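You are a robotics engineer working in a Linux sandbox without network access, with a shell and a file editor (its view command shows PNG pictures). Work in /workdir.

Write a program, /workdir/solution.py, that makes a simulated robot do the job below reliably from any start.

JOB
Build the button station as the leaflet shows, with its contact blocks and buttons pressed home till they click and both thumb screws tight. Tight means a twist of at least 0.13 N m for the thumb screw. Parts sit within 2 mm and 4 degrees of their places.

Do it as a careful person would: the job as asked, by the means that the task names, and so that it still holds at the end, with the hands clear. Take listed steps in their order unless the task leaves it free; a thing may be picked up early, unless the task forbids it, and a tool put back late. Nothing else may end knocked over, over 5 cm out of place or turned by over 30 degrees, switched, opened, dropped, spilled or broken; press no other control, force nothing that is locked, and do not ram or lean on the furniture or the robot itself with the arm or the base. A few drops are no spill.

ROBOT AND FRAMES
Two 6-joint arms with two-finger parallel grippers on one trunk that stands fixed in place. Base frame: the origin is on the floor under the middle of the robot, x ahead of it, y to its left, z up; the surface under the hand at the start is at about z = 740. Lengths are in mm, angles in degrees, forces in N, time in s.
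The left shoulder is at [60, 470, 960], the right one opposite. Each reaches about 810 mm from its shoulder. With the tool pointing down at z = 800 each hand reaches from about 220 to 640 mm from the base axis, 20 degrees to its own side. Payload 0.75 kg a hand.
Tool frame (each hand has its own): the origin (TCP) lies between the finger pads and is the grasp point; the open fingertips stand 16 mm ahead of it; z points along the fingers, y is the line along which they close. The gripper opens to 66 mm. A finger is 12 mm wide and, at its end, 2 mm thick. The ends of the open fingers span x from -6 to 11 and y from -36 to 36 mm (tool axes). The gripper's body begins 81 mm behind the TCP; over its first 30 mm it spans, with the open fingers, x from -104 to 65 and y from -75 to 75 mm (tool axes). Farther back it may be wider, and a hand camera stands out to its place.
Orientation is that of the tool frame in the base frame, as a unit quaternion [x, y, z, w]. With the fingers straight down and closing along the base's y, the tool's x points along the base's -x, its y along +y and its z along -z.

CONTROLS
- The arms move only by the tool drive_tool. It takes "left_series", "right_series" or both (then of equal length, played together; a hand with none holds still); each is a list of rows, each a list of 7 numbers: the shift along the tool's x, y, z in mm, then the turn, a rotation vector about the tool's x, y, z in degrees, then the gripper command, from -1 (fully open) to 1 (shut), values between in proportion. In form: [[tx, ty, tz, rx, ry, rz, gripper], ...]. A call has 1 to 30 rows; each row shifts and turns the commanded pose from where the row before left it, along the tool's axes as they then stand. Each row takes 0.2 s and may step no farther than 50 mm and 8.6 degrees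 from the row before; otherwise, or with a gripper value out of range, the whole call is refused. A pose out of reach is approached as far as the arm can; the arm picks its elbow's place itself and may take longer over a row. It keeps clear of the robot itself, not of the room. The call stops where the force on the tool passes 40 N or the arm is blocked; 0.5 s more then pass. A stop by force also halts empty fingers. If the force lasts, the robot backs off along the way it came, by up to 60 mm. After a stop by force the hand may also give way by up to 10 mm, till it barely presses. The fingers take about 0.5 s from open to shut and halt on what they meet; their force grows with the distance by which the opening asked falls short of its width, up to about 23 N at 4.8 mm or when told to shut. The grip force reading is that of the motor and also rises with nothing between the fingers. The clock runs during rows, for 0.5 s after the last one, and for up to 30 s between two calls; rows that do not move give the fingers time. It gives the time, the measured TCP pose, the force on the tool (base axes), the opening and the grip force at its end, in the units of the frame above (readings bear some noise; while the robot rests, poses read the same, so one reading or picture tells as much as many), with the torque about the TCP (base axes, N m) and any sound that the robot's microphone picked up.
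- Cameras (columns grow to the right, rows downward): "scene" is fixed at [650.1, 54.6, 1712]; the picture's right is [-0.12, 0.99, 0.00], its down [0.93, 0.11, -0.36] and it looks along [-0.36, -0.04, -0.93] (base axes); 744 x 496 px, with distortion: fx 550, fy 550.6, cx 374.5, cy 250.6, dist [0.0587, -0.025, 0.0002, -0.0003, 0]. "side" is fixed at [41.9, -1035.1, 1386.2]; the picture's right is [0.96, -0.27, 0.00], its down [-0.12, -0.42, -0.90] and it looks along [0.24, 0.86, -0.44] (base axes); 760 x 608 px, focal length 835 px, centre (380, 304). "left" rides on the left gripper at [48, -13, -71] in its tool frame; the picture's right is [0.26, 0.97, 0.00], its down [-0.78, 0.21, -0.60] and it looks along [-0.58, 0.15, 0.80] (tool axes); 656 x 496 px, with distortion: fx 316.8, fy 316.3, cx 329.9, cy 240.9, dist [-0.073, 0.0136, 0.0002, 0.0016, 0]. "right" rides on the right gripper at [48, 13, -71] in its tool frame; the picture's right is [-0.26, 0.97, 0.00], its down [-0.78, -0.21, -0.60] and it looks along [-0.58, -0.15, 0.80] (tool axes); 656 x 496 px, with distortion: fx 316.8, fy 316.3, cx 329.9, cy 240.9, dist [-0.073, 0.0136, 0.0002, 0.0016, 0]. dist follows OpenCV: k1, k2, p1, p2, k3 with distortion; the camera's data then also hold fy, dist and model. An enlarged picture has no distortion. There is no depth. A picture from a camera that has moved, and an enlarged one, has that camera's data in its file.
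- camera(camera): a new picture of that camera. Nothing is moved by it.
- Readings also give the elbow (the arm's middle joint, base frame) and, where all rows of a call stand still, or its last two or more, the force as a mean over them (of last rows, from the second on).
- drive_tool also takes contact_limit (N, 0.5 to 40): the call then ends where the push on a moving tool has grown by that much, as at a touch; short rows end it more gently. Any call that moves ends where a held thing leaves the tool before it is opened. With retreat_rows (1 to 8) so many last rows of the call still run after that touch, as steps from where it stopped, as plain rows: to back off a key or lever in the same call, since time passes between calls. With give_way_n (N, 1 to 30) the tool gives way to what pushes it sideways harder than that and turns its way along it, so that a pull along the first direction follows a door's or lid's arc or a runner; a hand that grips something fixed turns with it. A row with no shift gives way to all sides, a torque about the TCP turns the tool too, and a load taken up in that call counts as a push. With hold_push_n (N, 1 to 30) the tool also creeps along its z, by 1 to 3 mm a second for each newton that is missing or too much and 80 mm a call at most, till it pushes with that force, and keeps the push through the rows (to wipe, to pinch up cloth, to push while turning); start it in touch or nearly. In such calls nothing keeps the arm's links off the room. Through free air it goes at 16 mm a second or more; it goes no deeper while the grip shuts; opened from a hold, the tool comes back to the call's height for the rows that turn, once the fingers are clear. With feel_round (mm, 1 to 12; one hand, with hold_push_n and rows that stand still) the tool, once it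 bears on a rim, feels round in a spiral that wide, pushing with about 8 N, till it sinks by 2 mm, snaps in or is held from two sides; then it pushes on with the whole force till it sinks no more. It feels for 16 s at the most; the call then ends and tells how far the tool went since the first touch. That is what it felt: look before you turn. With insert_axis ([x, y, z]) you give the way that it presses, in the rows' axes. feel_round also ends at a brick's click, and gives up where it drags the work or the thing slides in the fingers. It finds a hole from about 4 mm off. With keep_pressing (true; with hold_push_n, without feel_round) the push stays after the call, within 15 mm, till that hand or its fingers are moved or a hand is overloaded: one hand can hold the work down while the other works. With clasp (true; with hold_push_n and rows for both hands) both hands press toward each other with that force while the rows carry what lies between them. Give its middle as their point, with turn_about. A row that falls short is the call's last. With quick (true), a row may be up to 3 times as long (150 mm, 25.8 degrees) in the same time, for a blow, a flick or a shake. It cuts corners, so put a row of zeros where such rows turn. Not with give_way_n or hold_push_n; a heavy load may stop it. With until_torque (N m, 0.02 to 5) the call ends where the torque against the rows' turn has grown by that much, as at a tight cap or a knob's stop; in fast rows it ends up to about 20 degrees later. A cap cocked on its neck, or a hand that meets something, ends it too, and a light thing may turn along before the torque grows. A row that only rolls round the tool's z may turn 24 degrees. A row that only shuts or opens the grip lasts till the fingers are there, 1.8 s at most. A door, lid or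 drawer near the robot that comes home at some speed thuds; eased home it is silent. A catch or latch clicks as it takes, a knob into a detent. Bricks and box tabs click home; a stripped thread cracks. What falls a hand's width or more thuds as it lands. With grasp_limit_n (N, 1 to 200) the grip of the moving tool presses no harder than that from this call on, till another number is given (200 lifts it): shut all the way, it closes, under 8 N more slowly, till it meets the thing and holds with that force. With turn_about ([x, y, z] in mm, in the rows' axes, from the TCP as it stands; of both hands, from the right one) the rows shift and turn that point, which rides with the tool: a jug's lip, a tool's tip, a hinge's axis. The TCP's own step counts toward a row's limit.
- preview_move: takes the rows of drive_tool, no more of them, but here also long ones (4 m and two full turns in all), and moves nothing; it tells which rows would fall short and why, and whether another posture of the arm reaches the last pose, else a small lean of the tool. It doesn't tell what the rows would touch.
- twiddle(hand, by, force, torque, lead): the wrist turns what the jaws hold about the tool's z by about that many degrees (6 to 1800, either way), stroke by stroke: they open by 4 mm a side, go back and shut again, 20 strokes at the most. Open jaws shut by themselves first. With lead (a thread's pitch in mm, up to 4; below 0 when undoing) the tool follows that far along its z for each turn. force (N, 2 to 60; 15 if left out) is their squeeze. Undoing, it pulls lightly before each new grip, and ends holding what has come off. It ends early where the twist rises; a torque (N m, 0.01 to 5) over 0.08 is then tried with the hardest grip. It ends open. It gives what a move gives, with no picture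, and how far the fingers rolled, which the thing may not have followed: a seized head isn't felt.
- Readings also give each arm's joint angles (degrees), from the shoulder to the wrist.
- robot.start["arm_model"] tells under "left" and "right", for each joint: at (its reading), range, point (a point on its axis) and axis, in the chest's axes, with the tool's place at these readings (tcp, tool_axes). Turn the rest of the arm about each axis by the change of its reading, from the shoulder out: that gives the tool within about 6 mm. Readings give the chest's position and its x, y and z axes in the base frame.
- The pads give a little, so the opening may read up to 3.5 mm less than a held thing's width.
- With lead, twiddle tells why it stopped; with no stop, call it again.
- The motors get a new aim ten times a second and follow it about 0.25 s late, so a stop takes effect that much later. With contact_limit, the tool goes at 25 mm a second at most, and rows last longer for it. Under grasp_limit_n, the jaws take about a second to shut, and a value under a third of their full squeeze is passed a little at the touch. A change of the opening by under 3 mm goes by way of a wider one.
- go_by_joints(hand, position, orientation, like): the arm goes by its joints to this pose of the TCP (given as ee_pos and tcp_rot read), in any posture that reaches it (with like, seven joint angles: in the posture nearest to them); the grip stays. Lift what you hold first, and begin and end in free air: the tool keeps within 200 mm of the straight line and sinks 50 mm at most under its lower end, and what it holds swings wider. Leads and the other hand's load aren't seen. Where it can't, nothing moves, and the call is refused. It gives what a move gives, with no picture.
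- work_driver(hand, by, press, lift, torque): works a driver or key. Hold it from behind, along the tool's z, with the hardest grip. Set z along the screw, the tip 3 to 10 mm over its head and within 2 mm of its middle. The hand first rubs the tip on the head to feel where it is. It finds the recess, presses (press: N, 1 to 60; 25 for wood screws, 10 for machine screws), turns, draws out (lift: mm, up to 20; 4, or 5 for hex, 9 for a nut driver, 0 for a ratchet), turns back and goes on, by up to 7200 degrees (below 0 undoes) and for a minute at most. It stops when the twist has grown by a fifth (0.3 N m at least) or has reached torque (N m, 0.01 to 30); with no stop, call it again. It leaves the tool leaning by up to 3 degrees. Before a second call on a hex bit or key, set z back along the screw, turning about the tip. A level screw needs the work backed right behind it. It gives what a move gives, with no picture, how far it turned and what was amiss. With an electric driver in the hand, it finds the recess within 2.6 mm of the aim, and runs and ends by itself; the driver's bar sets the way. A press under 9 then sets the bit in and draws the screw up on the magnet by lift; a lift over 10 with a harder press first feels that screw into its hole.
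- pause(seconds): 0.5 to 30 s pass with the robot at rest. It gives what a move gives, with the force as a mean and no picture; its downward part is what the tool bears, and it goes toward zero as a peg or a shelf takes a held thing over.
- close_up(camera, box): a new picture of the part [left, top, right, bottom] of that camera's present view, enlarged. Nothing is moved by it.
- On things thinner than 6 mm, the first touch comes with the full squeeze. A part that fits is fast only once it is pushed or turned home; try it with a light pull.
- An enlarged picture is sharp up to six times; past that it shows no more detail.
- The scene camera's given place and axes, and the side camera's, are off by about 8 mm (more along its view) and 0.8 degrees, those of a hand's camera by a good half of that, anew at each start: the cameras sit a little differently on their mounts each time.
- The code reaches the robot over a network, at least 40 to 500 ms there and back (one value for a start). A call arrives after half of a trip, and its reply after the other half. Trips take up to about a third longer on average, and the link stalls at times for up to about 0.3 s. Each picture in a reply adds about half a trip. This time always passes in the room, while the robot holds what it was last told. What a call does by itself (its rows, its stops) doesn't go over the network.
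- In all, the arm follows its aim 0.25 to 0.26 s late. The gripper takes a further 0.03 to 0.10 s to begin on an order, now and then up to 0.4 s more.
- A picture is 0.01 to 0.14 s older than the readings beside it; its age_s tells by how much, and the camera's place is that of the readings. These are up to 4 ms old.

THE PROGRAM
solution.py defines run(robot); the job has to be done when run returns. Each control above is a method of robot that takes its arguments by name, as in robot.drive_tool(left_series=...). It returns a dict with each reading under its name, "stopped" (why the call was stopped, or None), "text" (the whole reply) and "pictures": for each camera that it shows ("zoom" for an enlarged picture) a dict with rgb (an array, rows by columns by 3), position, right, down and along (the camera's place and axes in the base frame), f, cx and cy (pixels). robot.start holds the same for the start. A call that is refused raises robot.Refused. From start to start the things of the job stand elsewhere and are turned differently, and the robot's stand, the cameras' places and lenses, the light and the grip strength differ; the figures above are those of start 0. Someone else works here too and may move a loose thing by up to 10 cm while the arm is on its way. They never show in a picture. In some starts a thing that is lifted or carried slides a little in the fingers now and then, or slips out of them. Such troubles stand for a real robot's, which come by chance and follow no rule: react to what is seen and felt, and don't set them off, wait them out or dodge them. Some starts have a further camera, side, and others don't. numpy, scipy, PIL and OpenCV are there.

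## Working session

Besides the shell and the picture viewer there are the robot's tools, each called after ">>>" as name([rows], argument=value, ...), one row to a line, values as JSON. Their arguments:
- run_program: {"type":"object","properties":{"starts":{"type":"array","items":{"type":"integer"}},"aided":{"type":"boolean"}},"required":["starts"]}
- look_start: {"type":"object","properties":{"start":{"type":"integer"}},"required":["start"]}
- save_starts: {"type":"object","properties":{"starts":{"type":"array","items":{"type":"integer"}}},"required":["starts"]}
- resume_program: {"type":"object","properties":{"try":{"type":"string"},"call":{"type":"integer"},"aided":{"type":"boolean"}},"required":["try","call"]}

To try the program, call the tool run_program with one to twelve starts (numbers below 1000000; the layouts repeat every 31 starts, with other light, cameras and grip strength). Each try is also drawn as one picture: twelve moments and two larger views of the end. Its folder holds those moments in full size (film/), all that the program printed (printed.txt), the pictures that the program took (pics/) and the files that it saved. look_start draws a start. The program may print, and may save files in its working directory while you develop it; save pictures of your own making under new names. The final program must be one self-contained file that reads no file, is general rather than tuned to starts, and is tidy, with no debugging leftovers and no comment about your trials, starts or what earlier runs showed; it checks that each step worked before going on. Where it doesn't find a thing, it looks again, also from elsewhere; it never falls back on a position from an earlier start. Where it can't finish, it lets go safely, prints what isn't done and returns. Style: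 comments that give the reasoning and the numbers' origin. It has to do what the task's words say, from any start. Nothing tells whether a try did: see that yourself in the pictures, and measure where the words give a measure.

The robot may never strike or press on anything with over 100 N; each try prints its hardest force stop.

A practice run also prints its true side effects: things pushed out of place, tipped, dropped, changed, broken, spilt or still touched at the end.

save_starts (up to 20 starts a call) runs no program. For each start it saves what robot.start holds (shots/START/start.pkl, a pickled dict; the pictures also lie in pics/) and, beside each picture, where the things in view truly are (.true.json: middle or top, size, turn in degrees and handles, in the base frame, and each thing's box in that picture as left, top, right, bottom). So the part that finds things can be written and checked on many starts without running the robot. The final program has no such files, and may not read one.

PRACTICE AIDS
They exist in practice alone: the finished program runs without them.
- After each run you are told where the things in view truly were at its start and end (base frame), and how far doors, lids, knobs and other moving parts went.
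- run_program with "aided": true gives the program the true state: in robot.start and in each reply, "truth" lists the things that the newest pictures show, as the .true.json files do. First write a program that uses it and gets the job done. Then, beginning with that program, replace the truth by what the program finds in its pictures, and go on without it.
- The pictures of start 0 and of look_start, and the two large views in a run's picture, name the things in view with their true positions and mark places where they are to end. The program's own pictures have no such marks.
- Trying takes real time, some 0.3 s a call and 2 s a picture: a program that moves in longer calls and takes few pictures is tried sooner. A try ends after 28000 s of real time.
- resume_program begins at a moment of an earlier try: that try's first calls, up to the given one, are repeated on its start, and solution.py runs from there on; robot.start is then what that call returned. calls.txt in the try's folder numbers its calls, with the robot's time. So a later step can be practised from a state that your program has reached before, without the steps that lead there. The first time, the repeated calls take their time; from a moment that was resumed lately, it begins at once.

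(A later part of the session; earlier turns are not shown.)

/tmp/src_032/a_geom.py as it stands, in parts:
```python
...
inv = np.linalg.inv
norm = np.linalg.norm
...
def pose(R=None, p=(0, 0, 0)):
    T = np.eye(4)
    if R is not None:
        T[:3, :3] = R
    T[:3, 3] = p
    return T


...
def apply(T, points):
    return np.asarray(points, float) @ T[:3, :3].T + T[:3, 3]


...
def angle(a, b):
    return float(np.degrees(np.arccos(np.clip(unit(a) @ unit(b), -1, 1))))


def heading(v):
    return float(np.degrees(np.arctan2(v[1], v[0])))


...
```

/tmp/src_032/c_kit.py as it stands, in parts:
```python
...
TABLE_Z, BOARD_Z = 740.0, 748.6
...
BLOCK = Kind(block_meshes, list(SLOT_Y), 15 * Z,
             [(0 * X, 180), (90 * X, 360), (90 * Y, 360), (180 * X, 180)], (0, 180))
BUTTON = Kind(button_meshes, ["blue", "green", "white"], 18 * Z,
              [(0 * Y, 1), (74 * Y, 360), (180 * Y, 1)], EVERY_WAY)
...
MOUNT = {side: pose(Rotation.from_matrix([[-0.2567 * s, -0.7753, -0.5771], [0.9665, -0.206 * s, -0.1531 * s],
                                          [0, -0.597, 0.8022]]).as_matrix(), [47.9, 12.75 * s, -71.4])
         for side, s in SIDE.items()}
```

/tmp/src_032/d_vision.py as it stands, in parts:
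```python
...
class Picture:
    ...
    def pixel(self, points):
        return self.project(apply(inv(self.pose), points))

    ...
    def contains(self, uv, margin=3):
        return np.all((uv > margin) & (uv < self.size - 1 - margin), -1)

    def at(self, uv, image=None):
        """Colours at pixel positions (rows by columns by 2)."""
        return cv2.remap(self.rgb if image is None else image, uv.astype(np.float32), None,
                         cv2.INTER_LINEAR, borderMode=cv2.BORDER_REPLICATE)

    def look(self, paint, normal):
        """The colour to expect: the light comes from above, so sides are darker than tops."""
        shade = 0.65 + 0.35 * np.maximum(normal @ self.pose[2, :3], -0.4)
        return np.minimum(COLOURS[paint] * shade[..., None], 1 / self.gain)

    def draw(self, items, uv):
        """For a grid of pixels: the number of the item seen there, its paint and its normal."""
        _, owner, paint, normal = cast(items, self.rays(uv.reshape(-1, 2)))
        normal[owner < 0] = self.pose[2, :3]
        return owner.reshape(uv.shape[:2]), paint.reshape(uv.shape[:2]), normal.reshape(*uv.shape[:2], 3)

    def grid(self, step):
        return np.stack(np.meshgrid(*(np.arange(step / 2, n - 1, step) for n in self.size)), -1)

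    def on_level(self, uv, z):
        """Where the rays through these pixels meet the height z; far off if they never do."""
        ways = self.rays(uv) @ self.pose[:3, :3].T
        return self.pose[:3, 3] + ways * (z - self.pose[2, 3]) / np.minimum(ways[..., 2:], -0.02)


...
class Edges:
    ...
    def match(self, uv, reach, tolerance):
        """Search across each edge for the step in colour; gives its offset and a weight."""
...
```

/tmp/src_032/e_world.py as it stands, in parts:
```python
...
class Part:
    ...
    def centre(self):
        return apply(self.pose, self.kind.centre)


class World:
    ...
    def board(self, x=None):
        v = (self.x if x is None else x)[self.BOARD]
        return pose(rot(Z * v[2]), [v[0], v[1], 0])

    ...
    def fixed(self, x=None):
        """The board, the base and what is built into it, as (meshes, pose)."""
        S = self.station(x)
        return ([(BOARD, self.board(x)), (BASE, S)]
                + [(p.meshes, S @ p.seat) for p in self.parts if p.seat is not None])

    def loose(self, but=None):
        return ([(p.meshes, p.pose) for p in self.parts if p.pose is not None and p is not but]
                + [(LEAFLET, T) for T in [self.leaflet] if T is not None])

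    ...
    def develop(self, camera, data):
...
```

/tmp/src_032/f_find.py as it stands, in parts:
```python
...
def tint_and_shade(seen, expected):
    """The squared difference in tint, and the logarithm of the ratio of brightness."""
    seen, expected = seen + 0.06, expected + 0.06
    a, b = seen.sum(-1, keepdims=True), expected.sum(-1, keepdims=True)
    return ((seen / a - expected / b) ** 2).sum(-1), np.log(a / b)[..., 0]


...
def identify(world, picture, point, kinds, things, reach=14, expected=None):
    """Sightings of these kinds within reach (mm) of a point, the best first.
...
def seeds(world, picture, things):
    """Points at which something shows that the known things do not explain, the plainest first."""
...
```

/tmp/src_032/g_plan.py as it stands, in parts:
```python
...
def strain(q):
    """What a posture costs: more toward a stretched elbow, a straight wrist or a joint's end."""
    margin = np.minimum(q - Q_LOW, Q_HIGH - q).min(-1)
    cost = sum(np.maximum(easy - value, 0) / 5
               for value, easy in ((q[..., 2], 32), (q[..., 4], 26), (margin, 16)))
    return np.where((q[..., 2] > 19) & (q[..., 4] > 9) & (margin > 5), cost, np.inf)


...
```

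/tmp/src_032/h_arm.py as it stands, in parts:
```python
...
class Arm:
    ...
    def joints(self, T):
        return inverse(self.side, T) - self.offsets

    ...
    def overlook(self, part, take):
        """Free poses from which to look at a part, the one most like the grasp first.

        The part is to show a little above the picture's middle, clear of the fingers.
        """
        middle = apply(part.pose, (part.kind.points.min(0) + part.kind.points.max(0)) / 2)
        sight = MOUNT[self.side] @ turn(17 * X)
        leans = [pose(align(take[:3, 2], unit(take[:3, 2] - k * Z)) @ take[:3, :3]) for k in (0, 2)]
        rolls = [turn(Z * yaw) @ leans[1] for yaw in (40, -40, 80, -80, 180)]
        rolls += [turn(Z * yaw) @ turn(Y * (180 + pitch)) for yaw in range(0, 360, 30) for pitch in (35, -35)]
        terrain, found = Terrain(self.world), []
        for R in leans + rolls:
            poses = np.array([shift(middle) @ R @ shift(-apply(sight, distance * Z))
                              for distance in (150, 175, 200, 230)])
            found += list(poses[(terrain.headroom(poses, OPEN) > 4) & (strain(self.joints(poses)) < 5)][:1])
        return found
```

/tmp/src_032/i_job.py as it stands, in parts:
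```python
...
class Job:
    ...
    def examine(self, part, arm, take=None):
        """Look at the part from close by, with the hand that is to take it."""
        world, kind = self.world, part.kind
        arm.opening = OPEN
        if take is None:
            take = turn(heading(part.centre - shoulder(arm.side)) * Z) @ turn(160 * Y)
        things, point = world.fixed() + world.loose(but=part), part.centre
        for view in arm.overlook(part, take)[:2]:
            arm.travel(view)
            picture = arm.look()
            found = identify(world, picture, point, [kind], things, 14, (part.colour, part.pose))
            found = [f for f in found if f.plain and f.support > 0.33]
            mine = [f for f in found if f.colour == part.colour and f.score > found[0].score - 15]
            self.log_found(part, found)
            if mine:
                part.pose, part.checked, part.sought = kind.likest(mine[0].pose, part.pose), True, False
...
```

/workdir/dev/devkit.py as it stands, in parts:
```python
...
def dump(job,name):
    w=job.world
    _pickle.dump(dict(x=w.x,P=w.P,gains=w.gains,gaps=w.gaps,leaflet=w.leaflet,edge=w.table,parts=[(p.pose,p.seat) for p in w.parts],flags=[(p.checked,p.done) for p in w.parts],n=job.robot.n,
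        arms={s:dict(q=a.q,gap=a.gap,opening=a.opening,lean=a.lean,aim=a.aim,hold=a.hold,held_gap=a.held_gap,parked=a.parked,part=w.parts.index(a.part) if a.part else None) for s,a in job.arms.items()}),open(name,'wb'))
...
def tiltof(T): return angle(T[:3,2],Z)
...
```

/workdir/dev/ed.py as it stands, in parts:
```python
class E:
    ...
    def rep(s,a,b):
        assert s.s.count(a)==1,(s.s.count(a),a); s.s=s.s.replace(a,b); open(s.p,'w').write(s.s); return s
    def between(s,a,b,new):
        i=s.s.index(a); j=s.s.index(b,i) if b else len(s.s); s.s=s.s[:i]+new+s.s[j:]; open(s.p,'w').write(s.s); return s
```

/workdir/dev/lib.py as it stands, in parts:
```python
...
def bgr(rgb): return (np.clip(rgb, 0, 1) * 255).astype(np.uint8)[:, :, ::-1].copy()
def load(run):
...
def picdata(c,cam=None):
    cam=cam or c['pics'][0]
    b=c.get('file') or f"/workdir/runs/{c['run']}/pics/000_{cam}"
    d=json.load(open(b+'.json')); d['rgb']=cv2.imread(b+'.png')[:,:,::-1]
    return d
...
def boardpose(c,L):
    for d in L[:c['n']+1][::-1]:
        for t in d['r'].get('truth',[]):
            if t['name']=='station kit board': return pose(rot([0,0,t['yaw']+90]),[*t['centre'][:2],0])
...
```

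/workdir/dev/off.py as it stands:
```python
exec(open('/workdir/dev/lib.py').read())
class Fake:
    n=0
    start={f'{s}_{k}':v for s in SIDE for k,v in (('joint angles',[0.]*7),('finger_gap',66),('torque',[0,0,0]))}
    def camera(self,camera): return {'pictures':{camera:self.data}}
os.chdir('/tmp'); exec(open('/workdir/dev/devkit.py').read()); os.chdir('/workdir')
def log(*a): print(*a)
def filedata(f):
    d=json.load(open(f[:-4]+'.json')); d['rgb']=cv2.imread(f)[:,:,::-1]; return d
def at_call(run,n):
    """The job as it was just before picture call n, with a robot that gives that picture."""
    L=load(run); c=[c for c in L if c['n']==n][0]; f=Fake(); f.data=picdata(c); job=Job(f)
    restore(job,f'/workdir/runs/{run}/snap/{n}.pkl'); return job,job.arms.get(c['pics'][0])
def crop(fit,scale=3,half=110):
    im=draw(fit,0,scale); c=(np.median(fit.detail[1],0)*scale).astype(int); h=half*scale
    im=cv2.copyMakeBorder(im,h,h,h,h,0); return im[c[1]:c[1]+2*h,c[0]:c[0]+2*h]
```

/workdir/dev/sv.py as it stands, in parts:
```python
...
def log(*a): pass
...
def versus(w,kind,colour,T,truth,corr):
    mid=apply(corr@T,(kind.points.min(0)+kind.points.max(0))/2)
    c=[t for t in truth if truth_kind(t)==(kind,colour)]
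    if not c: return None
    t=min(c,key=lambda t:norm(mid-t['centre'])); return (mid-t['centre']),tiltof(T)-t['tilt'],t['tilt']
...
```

```bash
cd /workdir; export OMP_NUM_THREADS=1; cat > /tmp/t2.py <<'E'
exec(open('/workdir/dev/off.py').read())
def show(found): print([(f.colour,round(f.score),round(f.area/40),round(f.support,2),round(tiltof(f.pose)),round(heading(f.pose[:,0])),f.centre.round().tolist()) for f in found[:4]])
ims=[]
for n in (44,52,54,56,22):
    job,arm=at_call('032_start187',n); w=job.world
    p=arm.look() if arm else w.develop('scene',job.robot.data)
    w.blocks[0].pose=None
    pt=np.array([387,-32,764.]); f=identify(w,p,pt,[BLOCK],w.fixed()+w.loose()); print(n,end=' '); show(f)
    c=(p.pixel(pt)*3).astype(int); im=draw(f[0].fit,0,3) if f and hasattr(f[0].fit,'detail') else cv2.resize(bgr(p.rgb),None,fx=3,fy=3); im=cv2.copyMakeBorder(im,200,200,200,200,0); ims.append(im[c[1]:c[1]+400,c[0]:c[0]+400])
    print(w.gains, p.at(p.pixel(pt+[0,5,12])[None,None],p.raw))
ims.append(cv2.resize(bgr(at_call('032_start187',54)[0].robot.data['rgb']/255.),(400,302)))
grid(ims,3)
E
python /tmp/t2.py 2>&1 | grep -v '^learn'; sed -n 1,30p src/b_mesh.py
```

```text
44 [('red', 258, 158, 0.6, 0, 101, [388.0, -31.0, 763.0]), ('red', 236, 159, 0.63, 0, 101, [387.0, -32.0, 764.0]), ('red', 80, 98, 0.18, 0, 146, [388.0, -32.0, 764.0]), ('red', 74, 104, 0.14, 90, -79, [399.0, -23.0, 758.0])]
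{'scene': array([0.88, 0.85, 0.78]), 'left': array([0.87, 0.82, 0.74]), 'right': array([0.96, 0.93, 0.84])} [[[0.49 0.14 0.11]]]
52 [('red', 0, 0, 0.0, 180, 140, [397.0, -15.0, 764.0]), ('blue', 0, 0, 0.0, 180, 140, [397.0, -15.0, 764.0]), ('red', 0, 0, 0.0, 180, 40, [399.0, -18.0, 764.0]), ('blue', 0, 0, 0.0, 180, 40, [399.0, -18.0, 764.0])]
{'scene': array([0.88, 0.85, 0.78]), 'left': array([0.87, 0.82, 0.74]), 'right': array([0.96, 0.93, 0.84])} [[[0.11 0.1  0.1 ]]]
54 [('red', 75, 75, 0.25, 0, 102, [387.0, -32.0, 764.0]), ('red', 72, 75, 0.26, 0, 102, [387.0, -32.0, 763.0]), ('red', 40, 58, 0.15, 90, -111, [392.0, -27.0, 766.0]), ('red', 38, 58, 0.13, 90, -130, [392.0, -27.0, 766.0])]
{'scene': array([0.88, 0.85, 0.78]), 'left': array([0.87, 0.82, 0.74]), 'right': array([0.96, 0.93, 0.84])} [[[0.44 0.17 0.14]]]
56 [('red', 52, 65, 0.21, 0, 102, [387.0, -32.0, 764.0]), ('red', 47, 65, 0.21, 0, 102, [387.0, -32.0, 763.0]), ('red', 16, 43, 0.09, 90, 136, [391.0, -25.0, 766.0]), ('red', 13, 44, 0.1, 90, -80, [393.0, -35.0, 758.0])]
{'scene': array([0.88, 0.85, 0.78]), 'left': array([0.87, 0.82, 0.74]), 'right': array([0.96, 0.93, 0.84])} [[[0.51 0.27 0.24]]]
22 [('red', 25, 39, 0.17, 0, 101, [388.0, -33.0, 764.0]), ('blue', 22, 20, 0.27, 180, 102, [392.0, -26.0, 764.0]), ('white', 22, 18, 0.28, 180, 102, [393.0, -29.0, 764.0]), ('red', 22, 45, 0.16, 5, 101, [388.0, -33.0, 764.0])]
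{'scene': array([0.88, 0.85, 0.78]), 'left': array([0.87, 0.82, 0.74]), 'right': array([0.96, 0.93, 0.84])} [[[0.7  0.31 0.28]]]


# ----------------------------------------------------------------------------------------------
# Shapes: meshes of four-sided faces, which serve to predict what a camera sees
# ----------------------------------------------------------------------------------------------

# How each material looks on an upward face, with the table's grey scaled to 0.75.
PAINT = {
    "table": (0.75, 0.75, 0.75), "mat": (0.41, 0.51, 0.59), "wood": (0.72, 0.60, 0.44),
    "rim": (0.72, 0.74, 0.76), "inside": (0.53, 0.54, 0.55), "brass": (0.60, 0.46, 0.18),
    "cover": (0.92, 0.91, 0.90), "yellow": (0.90, 0.76, 0.18), "hole": (0.25, 0.27, 0.29),
    "black": (0.17, 0.17, 0.18), "steel": (0.70, 0.70, 0.73), "finger": (0.15, 0.15, 0.16),
    "white": (0.90, 0.89, 0.89), "green": (0.24, 0.62, 0.31), "blue": (0.22, 0.36, 0.72),
    "red": (0.78, 0.20, 0.18), "paper": (0.90, 0.89, 0.88),
}
MATERIALS = list(PAINT)
COLOURS = np.array(list(PAINT.values()))


class Mesh:
    """A surface through rings of equally many points; paints[k] covers ring k to ring k + 1."""

    def __init__(self, rings, paints):
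        rings = np.asarray(rings, float)
        count, n = rings.shape[:2]
        self.points = rings.reshape(-1, 3)
        band, i = np.divmod(np.arange((count - 1) * n), n)
        j = (i + 1) % n
        self.faces = np.stack([band * n + i, band * n + j, band * n + n + j, band * n + n + i], 1)
        c = self.points[self.faces]
```

View /workdir/view/a.png

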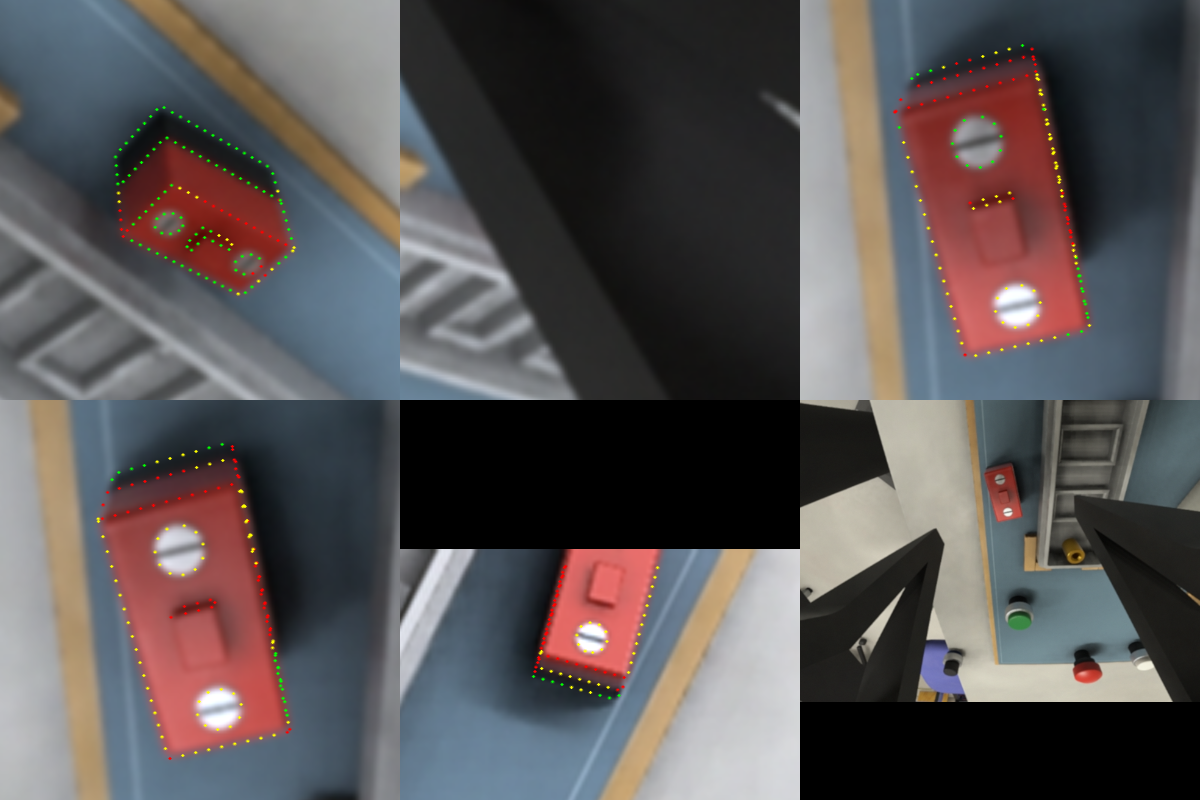

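```bash
cd /workdir; export OMP_NUM_THREADS=1; cat dev/sv.py; grep -h ' found ' runs/0{27,30,32}_*/log.txt | grep -v '\[\] None' | python -c "
import sys,re,collections,numpy as np
d=collections.defaultdict(list)
for l in sys.stdin:
    m=re.match(r'\[\d+\] found (.*?) \[\(\S+ (\d+), (\S+),',l); d[m[1]].append((int(m[2]),float(m[3])))
for k,v in d.items(): v=np.array(v); print(k,len(v),np.percentile(v[:,0],[0,10,50]),np.percentile(v[:,1],[0,10,50]))
"; grep -H 'found .*\[\] None' runs/0{27,30,32}_*/log.txt | grep -v 'start187\|start156\|start166\|start145' | sed 's/runs.//; s/.log.txt//; s/found//; s/\[\] None//' | tr '\n' ';'
```

```text
# usage: sv.py runs...: replays each run's first survey and close looks, and compares with the truth
exec(open('/workdir/dev/off.py').read())
def log(*a): pass
def truth_kind(t):
    n=t['name']
    return (BLOCK,n.split()[0]) if 'block' in n else (MUSHROOM,'red') if n=='red button' else (BUTTON,n.split()[0]) if 'button' in n and 'station' not in n else (SCREW,'black') if 'screw' in n else (COVER,'cover') if 'cover' in n else None
def versus(w,kind,colour,T,truth,corr):
    mid=apply(corr@T,(kind.points.min(0)+kind.points.max(0))/2)
    c=[t for t in truth if truth_kind(t)==(kind,colour)]
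    if not c: return None
    t=min(c,key=lambda t:norm(mid-t['centre'])); return (mid-t['centre']),tiltof(T)-t['tilt'],t['tilt']
if __name__=='__main__':
  for run in sys.argv[1:]:
    L=load(run); lines=open(f'/workdir/runs/{run}/log.txt').read().splitlines(); num=lambda l:int(l[1:l.index(']')])
    n=num([l for l in lines if 'SURVEY' in l][0]); job,_=at_call(run,n-7); w=job.world; t0=time.time()
    corr=boardpose(L[n],L)@inv(w.board()); truth=[t for c in L[n-8:n+1] for t in c['r'].get('truth',[])]
    share_out(w,[w.develop('scene',picdata(c)) for c in L[n-7:n+1]],[p for p in w.parts if p.kind is not COVER]); out=[]
    for p in w.parts:
        v=p.pose is not None and versus(w,p.kind,p.colour,p.pose,truth,corr)
        if not v or norm(v[0][:2])>9 or abs(v[0][2])>3.5 or abs(v[1])>10: out.append((p.name,v and (v[0].round().tolist(),round(v[1]),v[2])))
    print(run,'survey',out,round(time.time()-t0)); errs=[]
    for l in lines:
        if '] found ' not in l: continue
        n=num(l); job,arm=at_call(run,n); w=job.world; part=[p for p in w.parts if p.name in l][0]
        corr=boardpose(L[n],L)@inv(w.board()); pic=arm.look()
        F=[f for f in identify(w,pic,part.centre,[part.kind],w.fixed()+w.loose(but=part),14,(part.colour,part.pose)) if f.plain and f.colour==part.colour]
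        v=F and versus(w,part.kind,part.colour,F[0].pose,L[n]['r']['truth'],corr)
        if v: errs.append(np.r_[v[0],v[1]])
        if not v or norm(v[0][:2])>4 or abs(v[0][2])>2 or abs(v[1])>6: print('   ',n,part.name,v and (v[0].round(1).tolist(),round(v[1]),v[2]))
    print('   rms',np.sqrt((np.array(errs)**2).mean(0)),flush=True)
white contact block 41 [ 27. 152. 266.] [0.43 0.6  0.72]
blue contact block 38 [167.  239.4 294. ] [0.45  0.587 0.735]
red contact block 47 [ 31.  152.4 238. ] [0.36  0.446 0.63 ]
green contact block 43 [178.  197.2 253. ] [0.41  0.492 0.66 ]
cover 36 [1677.  1796.5 2460.5] [0.8   0.83  0.865]
first thumb screw 38 [ 77.  110.8 132. ] [0.48  0.55  0.655]
second thumb screw 45 [ 88.  104.4 135. ] [0.41  0.478 0.62 ]
white button 50 [ 26.   74.6 183.5] [0.35 0.4  0.53]
green button 47 [ 57.  122.4 189. ] [0.34  0.446 0.59 ]
red button 34 [184.  198.5 252.5] [0.42  0.456 0.57 ]
blue button 62 [ 85.   92.1 162. ] [0.34 0.37 0.51]
027_start130:[52]  red contact block ;027_start130:[80]  red contact block ;027_start130:[605]  green button ;027_start134:[84]  green contact block ;027_start146:[607]  green button ;027_start146:[609]  green button ;030_start153:[59]  green contact block ;030_start153:[565]  white button ;030_start168:[601]  red button ;030_start168:[661]  white button ;030_start168:[663]  white button ;030_start168:[679]  white button ;030_start168:[681]  white button ;032_start164:[140]  red contact block ;032_start188:[481]  white button ;032_start197:[32]  red contact block ;032_start198:[153]  second thumb screw ;032_start198:[155]  second thumb screw ;032_start198:[157]  second thumb screw ;032_start198:[592]  green button ;032_start206:[571]  white button ;032_start206:[573]  white button ;032_start206:[592]  white button ;032_start206:[594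]  white button ;032_start206:[618]  white button ;032_start206:[620]  white button ;032_start207:[482]  green button ;032_start212:[591]  red button ;
```

```bash
cd /workdir; export OMP_NUM_THREADS=1; cat > dev/ex.py <<'E'
# usage: ex.py run:call ...  (replays close looks and draws them)
exec(open('/workdir/dev/sv.py').read().split("if __name__")[0])
def replay(run,n):
    L=load(run); l=[l for l in open(f'/workdir/runs/{run}/log.txt') if l.startswith(f'[{n}] found')][0]
    job,arm=at_call(run,n); w=job.world; part=[p for p in w.parts if p.name in l][0]
    corr=boardpose(L[n],L)@inv(w.board()); pic=arm.look()
    F=identify(w,pic,part.centre,[part.kind],w.fixed()+w.loose(but=part),14,(part.colour,part.pose))
    v=versus(w,part.kind,part.colour,part.pose,L[n]['r']['truth'],corr)
    return pic,part,F,v,(F and versus(w,part.kind,part.colour,F[0].pose,L[n]['r']['truth'],corr))
if __name__=='__main__':
    ims=[]
    for a in sys.argv[1:]:
        run,n=a.split(':'); run=run[:3]+'_start'+run[4:]; pic,part,F,v,v2=replay(run,int(n))
        print(a,part.name,'expected off',v and (v[0].round().tolist(),round(v[1]),v[2]),[(f.colour,round(f.score),round(f.area/40),round(f.support,2),round(tiltof(f.pose))) for f in F[:2]])
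        c=(pic.pixel(part.centre)*2).astype(int); im=draw(F[0].fit,0,2) if F and hasattr(F[0].fit,'detail') else cv2.resize(bgr(pic.rgb),None,fx=2,fy=2)
        im=cv2.copyMakeBorder(im,140,140,140,140,0); im=im[c[1]:c[1]+280,c[0]:c[0]+280].copy(); cv2.putText(im,a,(3,14),0,.5,(0,0,255)); ims.append(im)
    grid(ims,5)
E
python dev/ex.py 032_206:571 032_206:573 032_206:592 032_206:620 030_168:661 030_168:663 032_198:153 032_198:155 032_198:157 032_188:481 032_197:32 032_207:482 032_212:591 032_198:592 032_164:140
```

```text
032_206:571 white button expected off ([0.0, 1.0, 0.0], 0, 0) [('white', 28, 16, 0.3, 0), ('white', 18, 12, 0.28, 0)]
032_206:573 white button expected off ([1.0, 3.0, 0.0], 0, 0) [('white', 2, -3, 0.27, 0), ('white', -1, -9, 0.29, 1)]
032_206:592 white button expected off ([-1.0, 2.0, 1.0], 0, 0) [('white', 39, 25, 0.31, 0), ('white', 37, 25, 0.3, 0)]
032_206:620 white button expected off ([-88.0, 614.0, 9.0], 74, 0) [('white', -140, -108, 0.11, 74), ('white', -143, -106, 0.12, 77)]
030_168:661 white button expected off ([2.0, -2.0, -0.0], 0, 0) [('white', -36, -47, 0.3, 0)]
030_168:663 white button expected off ([3.0, -2.0, -0.0], 0, 0) [('white', -36, -46, 0.3, 0)]
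032_198:153 second thumb screw expected off ([12.0, -58.0, -1.0], -2, 91) [('black', -40, -30, 0.18, 90), ('black', -47, -34, 0.21, 85)]
032_198:155 second thumb screw expected off ([-3.0, -42.0, 2.0], 10, 80) [('black', -161, -129, 0.0, 90), ('black', -166, -124, 0.02, 89)]
032_198:157 second thumb screw expected off ([-3.0, -41.0, 2.0], 10, 80) [('black', -47, -34, 0.15, 80), ('black', -54, -36, 0.16, 80)]
032_188:481 white button expected off ([1.0, 6.0, -0.0], 0, 0) [('white', 16, 2, 0.31, 0), ('white', -44, -23, 0.16, 0)]
032_197:32 red contact block expected off ([-46.0, 18.0, -0.0], 0, 0) [('red', -237, -162, 0.0, 0), ('red', -252, -162, 0.0, 0)]
032_207:482 green button expected off ([-68.0, -36.0, 0.0], 0, 0) [('green', -221, -167, 0.03, 0)]
032_212:591 red button expected off ([-2.0, -4.0, 1.0], -18, 180) [('red', 53, 87, 0.16, 170), ('red', 50, 83, 0.13, 163)]
032_198:592 green button expected off ([-1.0, -7.0, 0.0], -4, 93) [('green', 69, 67, 0.32, 85), ('green', 42, 59, 0.18, 74)]
032_164:140 red contact block expected off ([1.0, -4.0, -0.0], 0, 90) [('red', 73, 68, 0.27, 90), ('red', 73, 68, 0.27, 90)]
```

View /workdir/view/a.png

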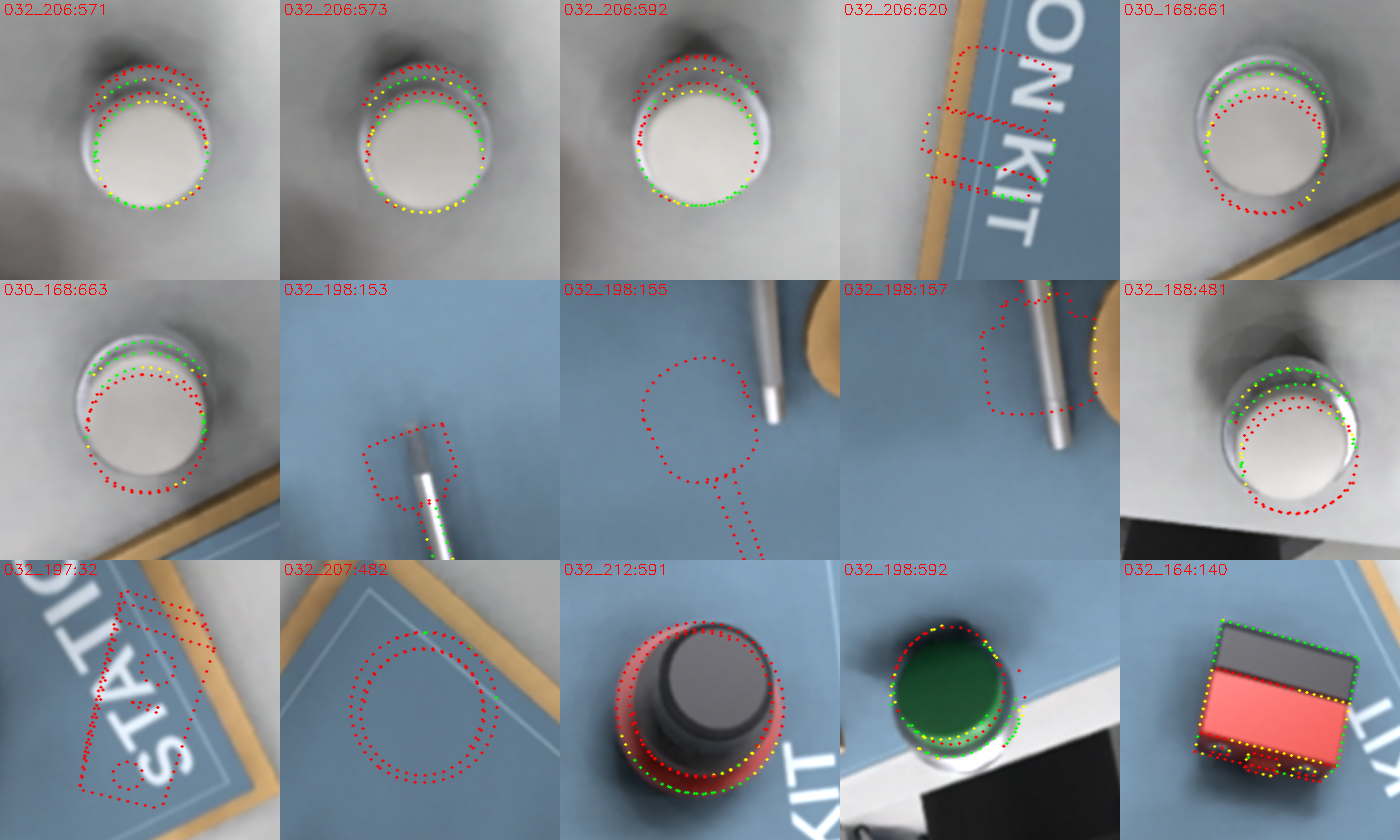

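```bash
cd /workdir; export OMP_NUM_THREADS=1; cat > dev/ex2.py <<'E'
# usage: ex2.py out.pkl runs...: replays every close look
exec(open('/workdir/dev/ex.py').read().split("if __name__=='__main__':\n    ims")[0])
import functools; load=functools.lru_cache(2)(load)
out={}
for run in sys.argv[2:]:
    ns=[int(l[1:l.index(']')]) for l in open(f'/workdir/runs/{run}/log.txt') if '] found ' in l and 'cover' not in l][:16]
    for n in ns:
        try: pic,part,F,v,v2=replay(run,n)
        except Exception as e: print(run,n,e); continue
        out[run,n]=(part.name,v and norm(v[0]),F[0].colour==part.colour if F else None,F[0].score if F else 0,F[0].support if F else 0,v2 and (norm(v2[0][:2]),v2[1]))
pickle.dump(out,open(sys.argv[1],'wb'))
E
A="032_start164 032_start187 032_start188 032_start197 032_start198 032_start206"; B="032_start207 032_start212 032_start180 030_start168 030_start153 027_start130"
(python dev/ex2.py /tmp/o1a.pkl $A & python dev/ex2.py /tmp/o1b.pkl $B; wait) 2>&1 | tail -5
cat > /tmp/e3.py <<'E'
exec(open('/workdir/dev/ed.py').read())
v=E('src/d_vision.py')
v.between('def mismatch(','class Edges','''def tint_and_shade(seen, expected):
    """The squared difference in tint, and the logarithm of the ratio of brightness."""
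    seen, expected = seen + 0.06, expected + 0.06
    a, b = seen.sum(-1, keepdims=True), expected.sum(-1, keepdims=True)
    off, to_grey = seen / a - expected / b, 1 / 3 - expected / b
    # Gloss makes a strong colour paler, by up to half the way to grey; that counts for less.
    strength = (to_grey ** 2).sum(-1) + 1e-6
    paler = np.clip((off * to_grey).sum(-1) / strength, 0, 0.5)
    return (off ** 2).sum(-1) - paler ** 2 * np.maximum(strength - 0.15 ** 2, 0), np.log(a / b)[..., 0]


def mismatch(seen, expected):
    """How unlike two colours are, in squared standard deviations.

    Shade changes brightness by a third or so, but hardly the shares of red, green and blue.
    """
    tint, shade = tint_and_shade(seen, expected)
    return tint / 0.05 ** 2 + shade ** 2 / 0.33 ** 2


''')
f=E('src/f_find.py')
f.between('def tint_and_shade','def ground','')
E
python /tmp/e3.py; (python dev/ex2.py /tmp/o2a.pkl $A & python dev/ex2.py /tmp/o2b.pkl $B; wait) 2>&1 | tail -5; cat > /tmp/cmp.py <<'E'
import pickle,sys,numpy as np,collections
def L(k): return {**pickle.load(open(f'/tmp/o{k}a.pkl','rb')),**pickle.load(open(f'/tmp/o{k}b.pkl','rb'))}
a,b=L(sys.argv[1]),L(sys.argv[2]); d=collections.defaultdict(list)
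for k in a:
    x,y=a[k],b[k]; there=x[1] is not None and x[1]<16
    if there: d[x[0]].append((x[4],y[4]))
    if there and (min(x[4],y[4])<.34 or not y[5] or y[5][0]>6 or abs(y[5][1])>8) or not there and y[4]>.24 and y[3]>25: print(k[0][-3:],k[1],x[0],'there' if there else 'GONE',round(x[3]),round(x[4],2),'->',round(y[3]),round(y[4],2),y[5] and np.round(y[5]))
for k,v in d.items(): print(k,len(v),np.mean(v,0).round(2))
E
python /tmp/cmp.py 1 2
```

```text
164 140 red contact block there 73 0.27 -> 172 0.42 [ 1. -0.]
187 54 red contact block there 76 0.25 -> 199 0.48 [0. 0.]
187 56 red contact block there 53 0.21 -> 198 0.46 [0. 0.]
187 104 red contact block there 80 0.28 -> 191 0.54 [1. 0.]
187 106 red contact block there 37 0.18 -> 186 0.44 [1. 0.]
187 137 red contact block there 77 0.25 -> 200 0.48 [1. 0.]
187 139 red contact block there 53 0.2 -> 196 0.47 [1. 0.]
187 170 red contact block there 76 0.25 -> 197 0.48 [1. 0.]
187 172 red contact block there 57 0.21 -> 200 0.47 [1. 0.]
187 203 red contact block there 77 0.26 -> 186 0.45 [0. 0.]
187 205 red contact block there 56 0.21 -> 203 0.48 [1. 0.]
187 236 red contact block there 72 0.23 -> 197 0.46 [0. 0.]
187 238 red contact block there 51 0.2 -> 192 0.46 [0. 0.]
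187 269 red contact block there 75 0.25 -> 197 0.47 [0. 0.]
187 271 red contact block there 50 0.2 -> 196 0.46 [0. 0.]
187 302 red contact block there 79 0.26 -> 195 0.48 [0. 0.]
188 318 first thumb screw there 126 0.56 -> 126 0.56 [  3. -10.]
188 481 white button there 16 0.31 -> 16 0.31 [4. 0.]
206 571 white button there 28 0.3 -> 30 0.31 [2. 0.]
206 573 white button there 2 0.27 -> 2 0.27 [2. 0.]
206 592 white button there 39 0.31 -> 39 0.31 [2. 0.]
206 594 white button there 45 0.32 -> 45 0.32 [3. 0.]
207 193 first thumb screw there 127 0.55 -> 127 0.55 [9. 0.]
212 513 white button there 138 0.36 -> 138 0.36 [  3. -19.]
153 48 green contact block there 260 0.71 -> 268 0.73 [9. 0.]
153 112 white contact block GONE 52 0.53 -> 52 0.53 [  3. -21.]
153 545 white button there 151 0.43 -> 151 0.43 [  1. -19.]
130 80 red contact block there 79 0.31 -> 187 0.46 [ 1. -0.]
white contact block 18 [0.7 0.7]
green contact block 20 [0.66 0.67]
blue contact block 17 [0.7  0.72]
red contact block 36 [0.44 0.6 ]
first thumb screw 15 [0.64 0.64]
second thumb screw 18 [0.64 0.64]
white button 22 [0.47 0.47]
red button 10 [0.57 0.66]
green button 12 [0.57 0.59]
blue button 9 [0.61 0.62]
```

```bash
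cd /workdir; export OMP_NUM_THREADS=1; cat > /tmp/e4.py <<'E'
exec(open('/workdir/dev/ed.py').read())
h=E('src/h_arm.py')
h.rep('''"""Free poses from which to look at a part, the one most like the grasp first.
''','''"""Up to three free poses from which to look at a part, the one most like the grasp first.
''')
h.rep('''(strain(self.joints(poses)) < 5)][:1])
        return found''','''(strain(self.joints(poses)) < 5)][:1])

        def way(T):
            return middle - (T @ sight)[:3, 3]

        def effort(T):
            # From above, a white button hardly stands out from the table; a slant shows its stem.
            return norm(self.joints(T) - self.joints(views[-1])) + 200 * (angle(way(T), -Z) < 35)

        views = found[:1]
        while found and len(views) < 3:
            found = [T for T in found if angle(way(T), way(views[-1])) > 25]
            views += sorted(found, key=effort)[:1]
        return views''')
j=E('src/i_job.py')
j.rep("arm.overlook(part, take)[:2]:","arm.overlook(part, take):")
E
python /tmp/e4.py; cat > /tmp/t3.py <<'E'
exec(open('/workdir/dev/off.py').read())
for run,n,name in (('032_start206',571,'white button'),('030_start168',661,'white button'),('032_start187',54,'red contact'),('032_start198',153,'second'),('032_start212',591,'red button'),('032_start188',481,'white button')):
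    job,arm=at_call(run,n); part=[p for p in job.world.parts if p.name.startswith(name)][0]
    V=arm.overlook(part,arm.tool); print(run,[(round(angle(part.centre-(T@MOUNT[arm.side])[:3,3],-Z)),round(norm(part.centre-(T@MOUNT[arm.side])[:3,3])),arm.joints(T).round().astype(int).tolist()) for T in V])
E
python /tmp/t3.py; sed -i 's/^    for l in lines:$/    for l in lines[:int(os.environ.get("CLOSE",9999))]:/' dev/sv.py; (CLOSE=0 python dev/sv.py 032_start{164,178,180,187,188,197} 030_start{151,153,154} & CLOSE=0 python dev/sv.py 032_start{198,199,205,206,207,212} 030_start{156,168,169}; wait) 2>&1 | grep survey
```

```text
032_start206 [(20, 147, [14, 25, 103, -1, 52, -122]), (55, 148, [-7, 30, 106, 41, 58, -126]), (55, 148, [3, 51, 65, 17, 95, -152])]
030_start168 [(19, 147, [60, 48, 61, 1, 72, 16]), (55, 148, [76, 40, 86, -42, 53, 104]), (55, 148, [49, 30, 105, 56, 27, -85])]
032_start187 [(15, 150, [50, 43, 67, 9, 65, 126]), (54, 150, [68, 51, 61, -31, 76, 109]), (54, 150, [60, 28, 107, -47, 22, 74])]
032_start198 [(12, 149, [39, 46, 67, -26, 72, -56]), (59, 169, [10, 54, 56, 33, 83, -117]), (58, 162, [14, 29, 107, 55, 30, -90])]
032_start212 [(18, 153, [43, 40, 84, 42, 51, 81]), (53, 152, [74, 41, 81, -46, 53, 94]), (53, 151, [58, 28, 107, 7, 9, -16])]
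032_start188 [(20, 147, [61, 48, 60, -3, 71, -126]), (55, 148, [45, 56, 54, 31, 81, -113]), (55, 148, [50, 31, 105, 52, 26, -85])]
032_start198 survey [] 21
032_start164 survey [] 22
032_start199 survey [] 24
032_start178 survey [] 33
032_start180 survey [] 14
032_start205 survey [] 47
032_start187 survey [('blue button', False)] 24
032_start188 survey [] 18
032_start206 survey [] 21
032_start197 survey [] 15
032_start207 survey [] 25
030_start151 survey [] 17
032_start212 survey [] 12
030_start153 survey [('white contact block', False)] 20
030_start156 survey [('blue button', False)] 26
030_start154 survey [] 17
030_start168 survey [] 29
030_start169 survey [] 20
```

```bash
cd /workdir; export OMP_NUM_THREADS=1; for r in 032_start187 030_start156 030_start153; do grep -m1 SURVEY runs/$r/log.txt | grep -o "('[a-z ]*', None)"; done; cat > /tmp/t4.py <<'E'
exec(open('/workdir/dev/off.py').read())
def show(found): print([(f.colour,round(f.score),round(f.area/40),round(f.support,2),round(tiltof(f.pose)),f.centre.round().tolist()) for f in found[:3]])
ims=[]
for run,name,kinds in (('032_start187','blue button',[BUTTON,BLOCK]),('030_start156','blue button',[BUTTON,BLOCK]),('030_start153','white contact block',[BLOCK,BUTTON])):
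    L=load(run); n=int([l for l in open(f'runs/{run}/log.txt') if 'SURVEY' in l][0].split(']')[0][1:]); t=[t for t in L[0]['r']['truth'] if t['name']==name][0]; print(t['centre'],t['tilt'])
    job,_=at_call(run,n-7); w=job.world; pt=apply(w.board()@inv(boardpose(L[n],L)),t['centre'])
    for c in L[n-7:n+1]:
        p=w.develop('scene',picdata(c))
        if not p.contains(p.pixel(pt),30): continue
        S=seeds(w,p,w.fixed()+w.loose()); print('seed',norm((S-p.on_level(p.pixel(pt),BOARD_Z+12)),axis=1).min().round(),end=' ')
        f=identify(w,p,pt,kinds,w.fixed()+w.loose()); show(f)
        c=(p.pixel(pt)*3).astype(int); im=draw(f[0].fit,0,3); im=cv2.copyMakeBorder(im,150,150,150,150,0); ims.append(im[c[1]:c[1]+300,c[0]:c[0]+300])
grid(ims,4)
E
python /tmp/t4.py
```

```text
('red block', None)
('blue button', None)
('blue button', None)
('white block', None)
[303.0, -281.0, 754.0] 180
seed 7.0 [('white', -7, 12, 0.17, 74, [315.0, -280.0, 755.0]), ('white', -11, 11, 0.16, 74, [315.0, -280.0, 755.0]), ('white', -13, -2, 0.2, 74, [305.0, -286.0, 755.0])]
seed 7.0 [('white', -12, -3, 0.21, 74, [305.0, -286.0, 755.0]), ('white', -12, 12, 0.14, 74, [315.0, -280.0, 755.0]), ('white', -16, 13, 0.12, 74, [316.0, -280.0, 755.0])]
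[303.0, -281.0, 754.0] 180
seed 7.0 [('blue', 43, -13, 0.5, 180, [300.0, -285.0, 751.0]), ('green', 43, -13, 0.5, 180, [300.0, -285.0, 751.0]), ('white', -25, -12, 0.19, 74, [308.0, -290.0, 755.0])]
[510.0, 352.0, 761.0] 23
seed 18.0 [('white', 133, 19, 0.63, 21, [505.0, 358.0, 761.0]), ('white', 121, 19, 0.66, 22, [505.0, 358.0, 760.0])]
seed 18.0 [('white', 127, 19, 0.61, 21, [505.0, 358.0, 761.0]), ('white', 118, 19, 0.65, 22, [505.0, 358.0, 760.0])]
```

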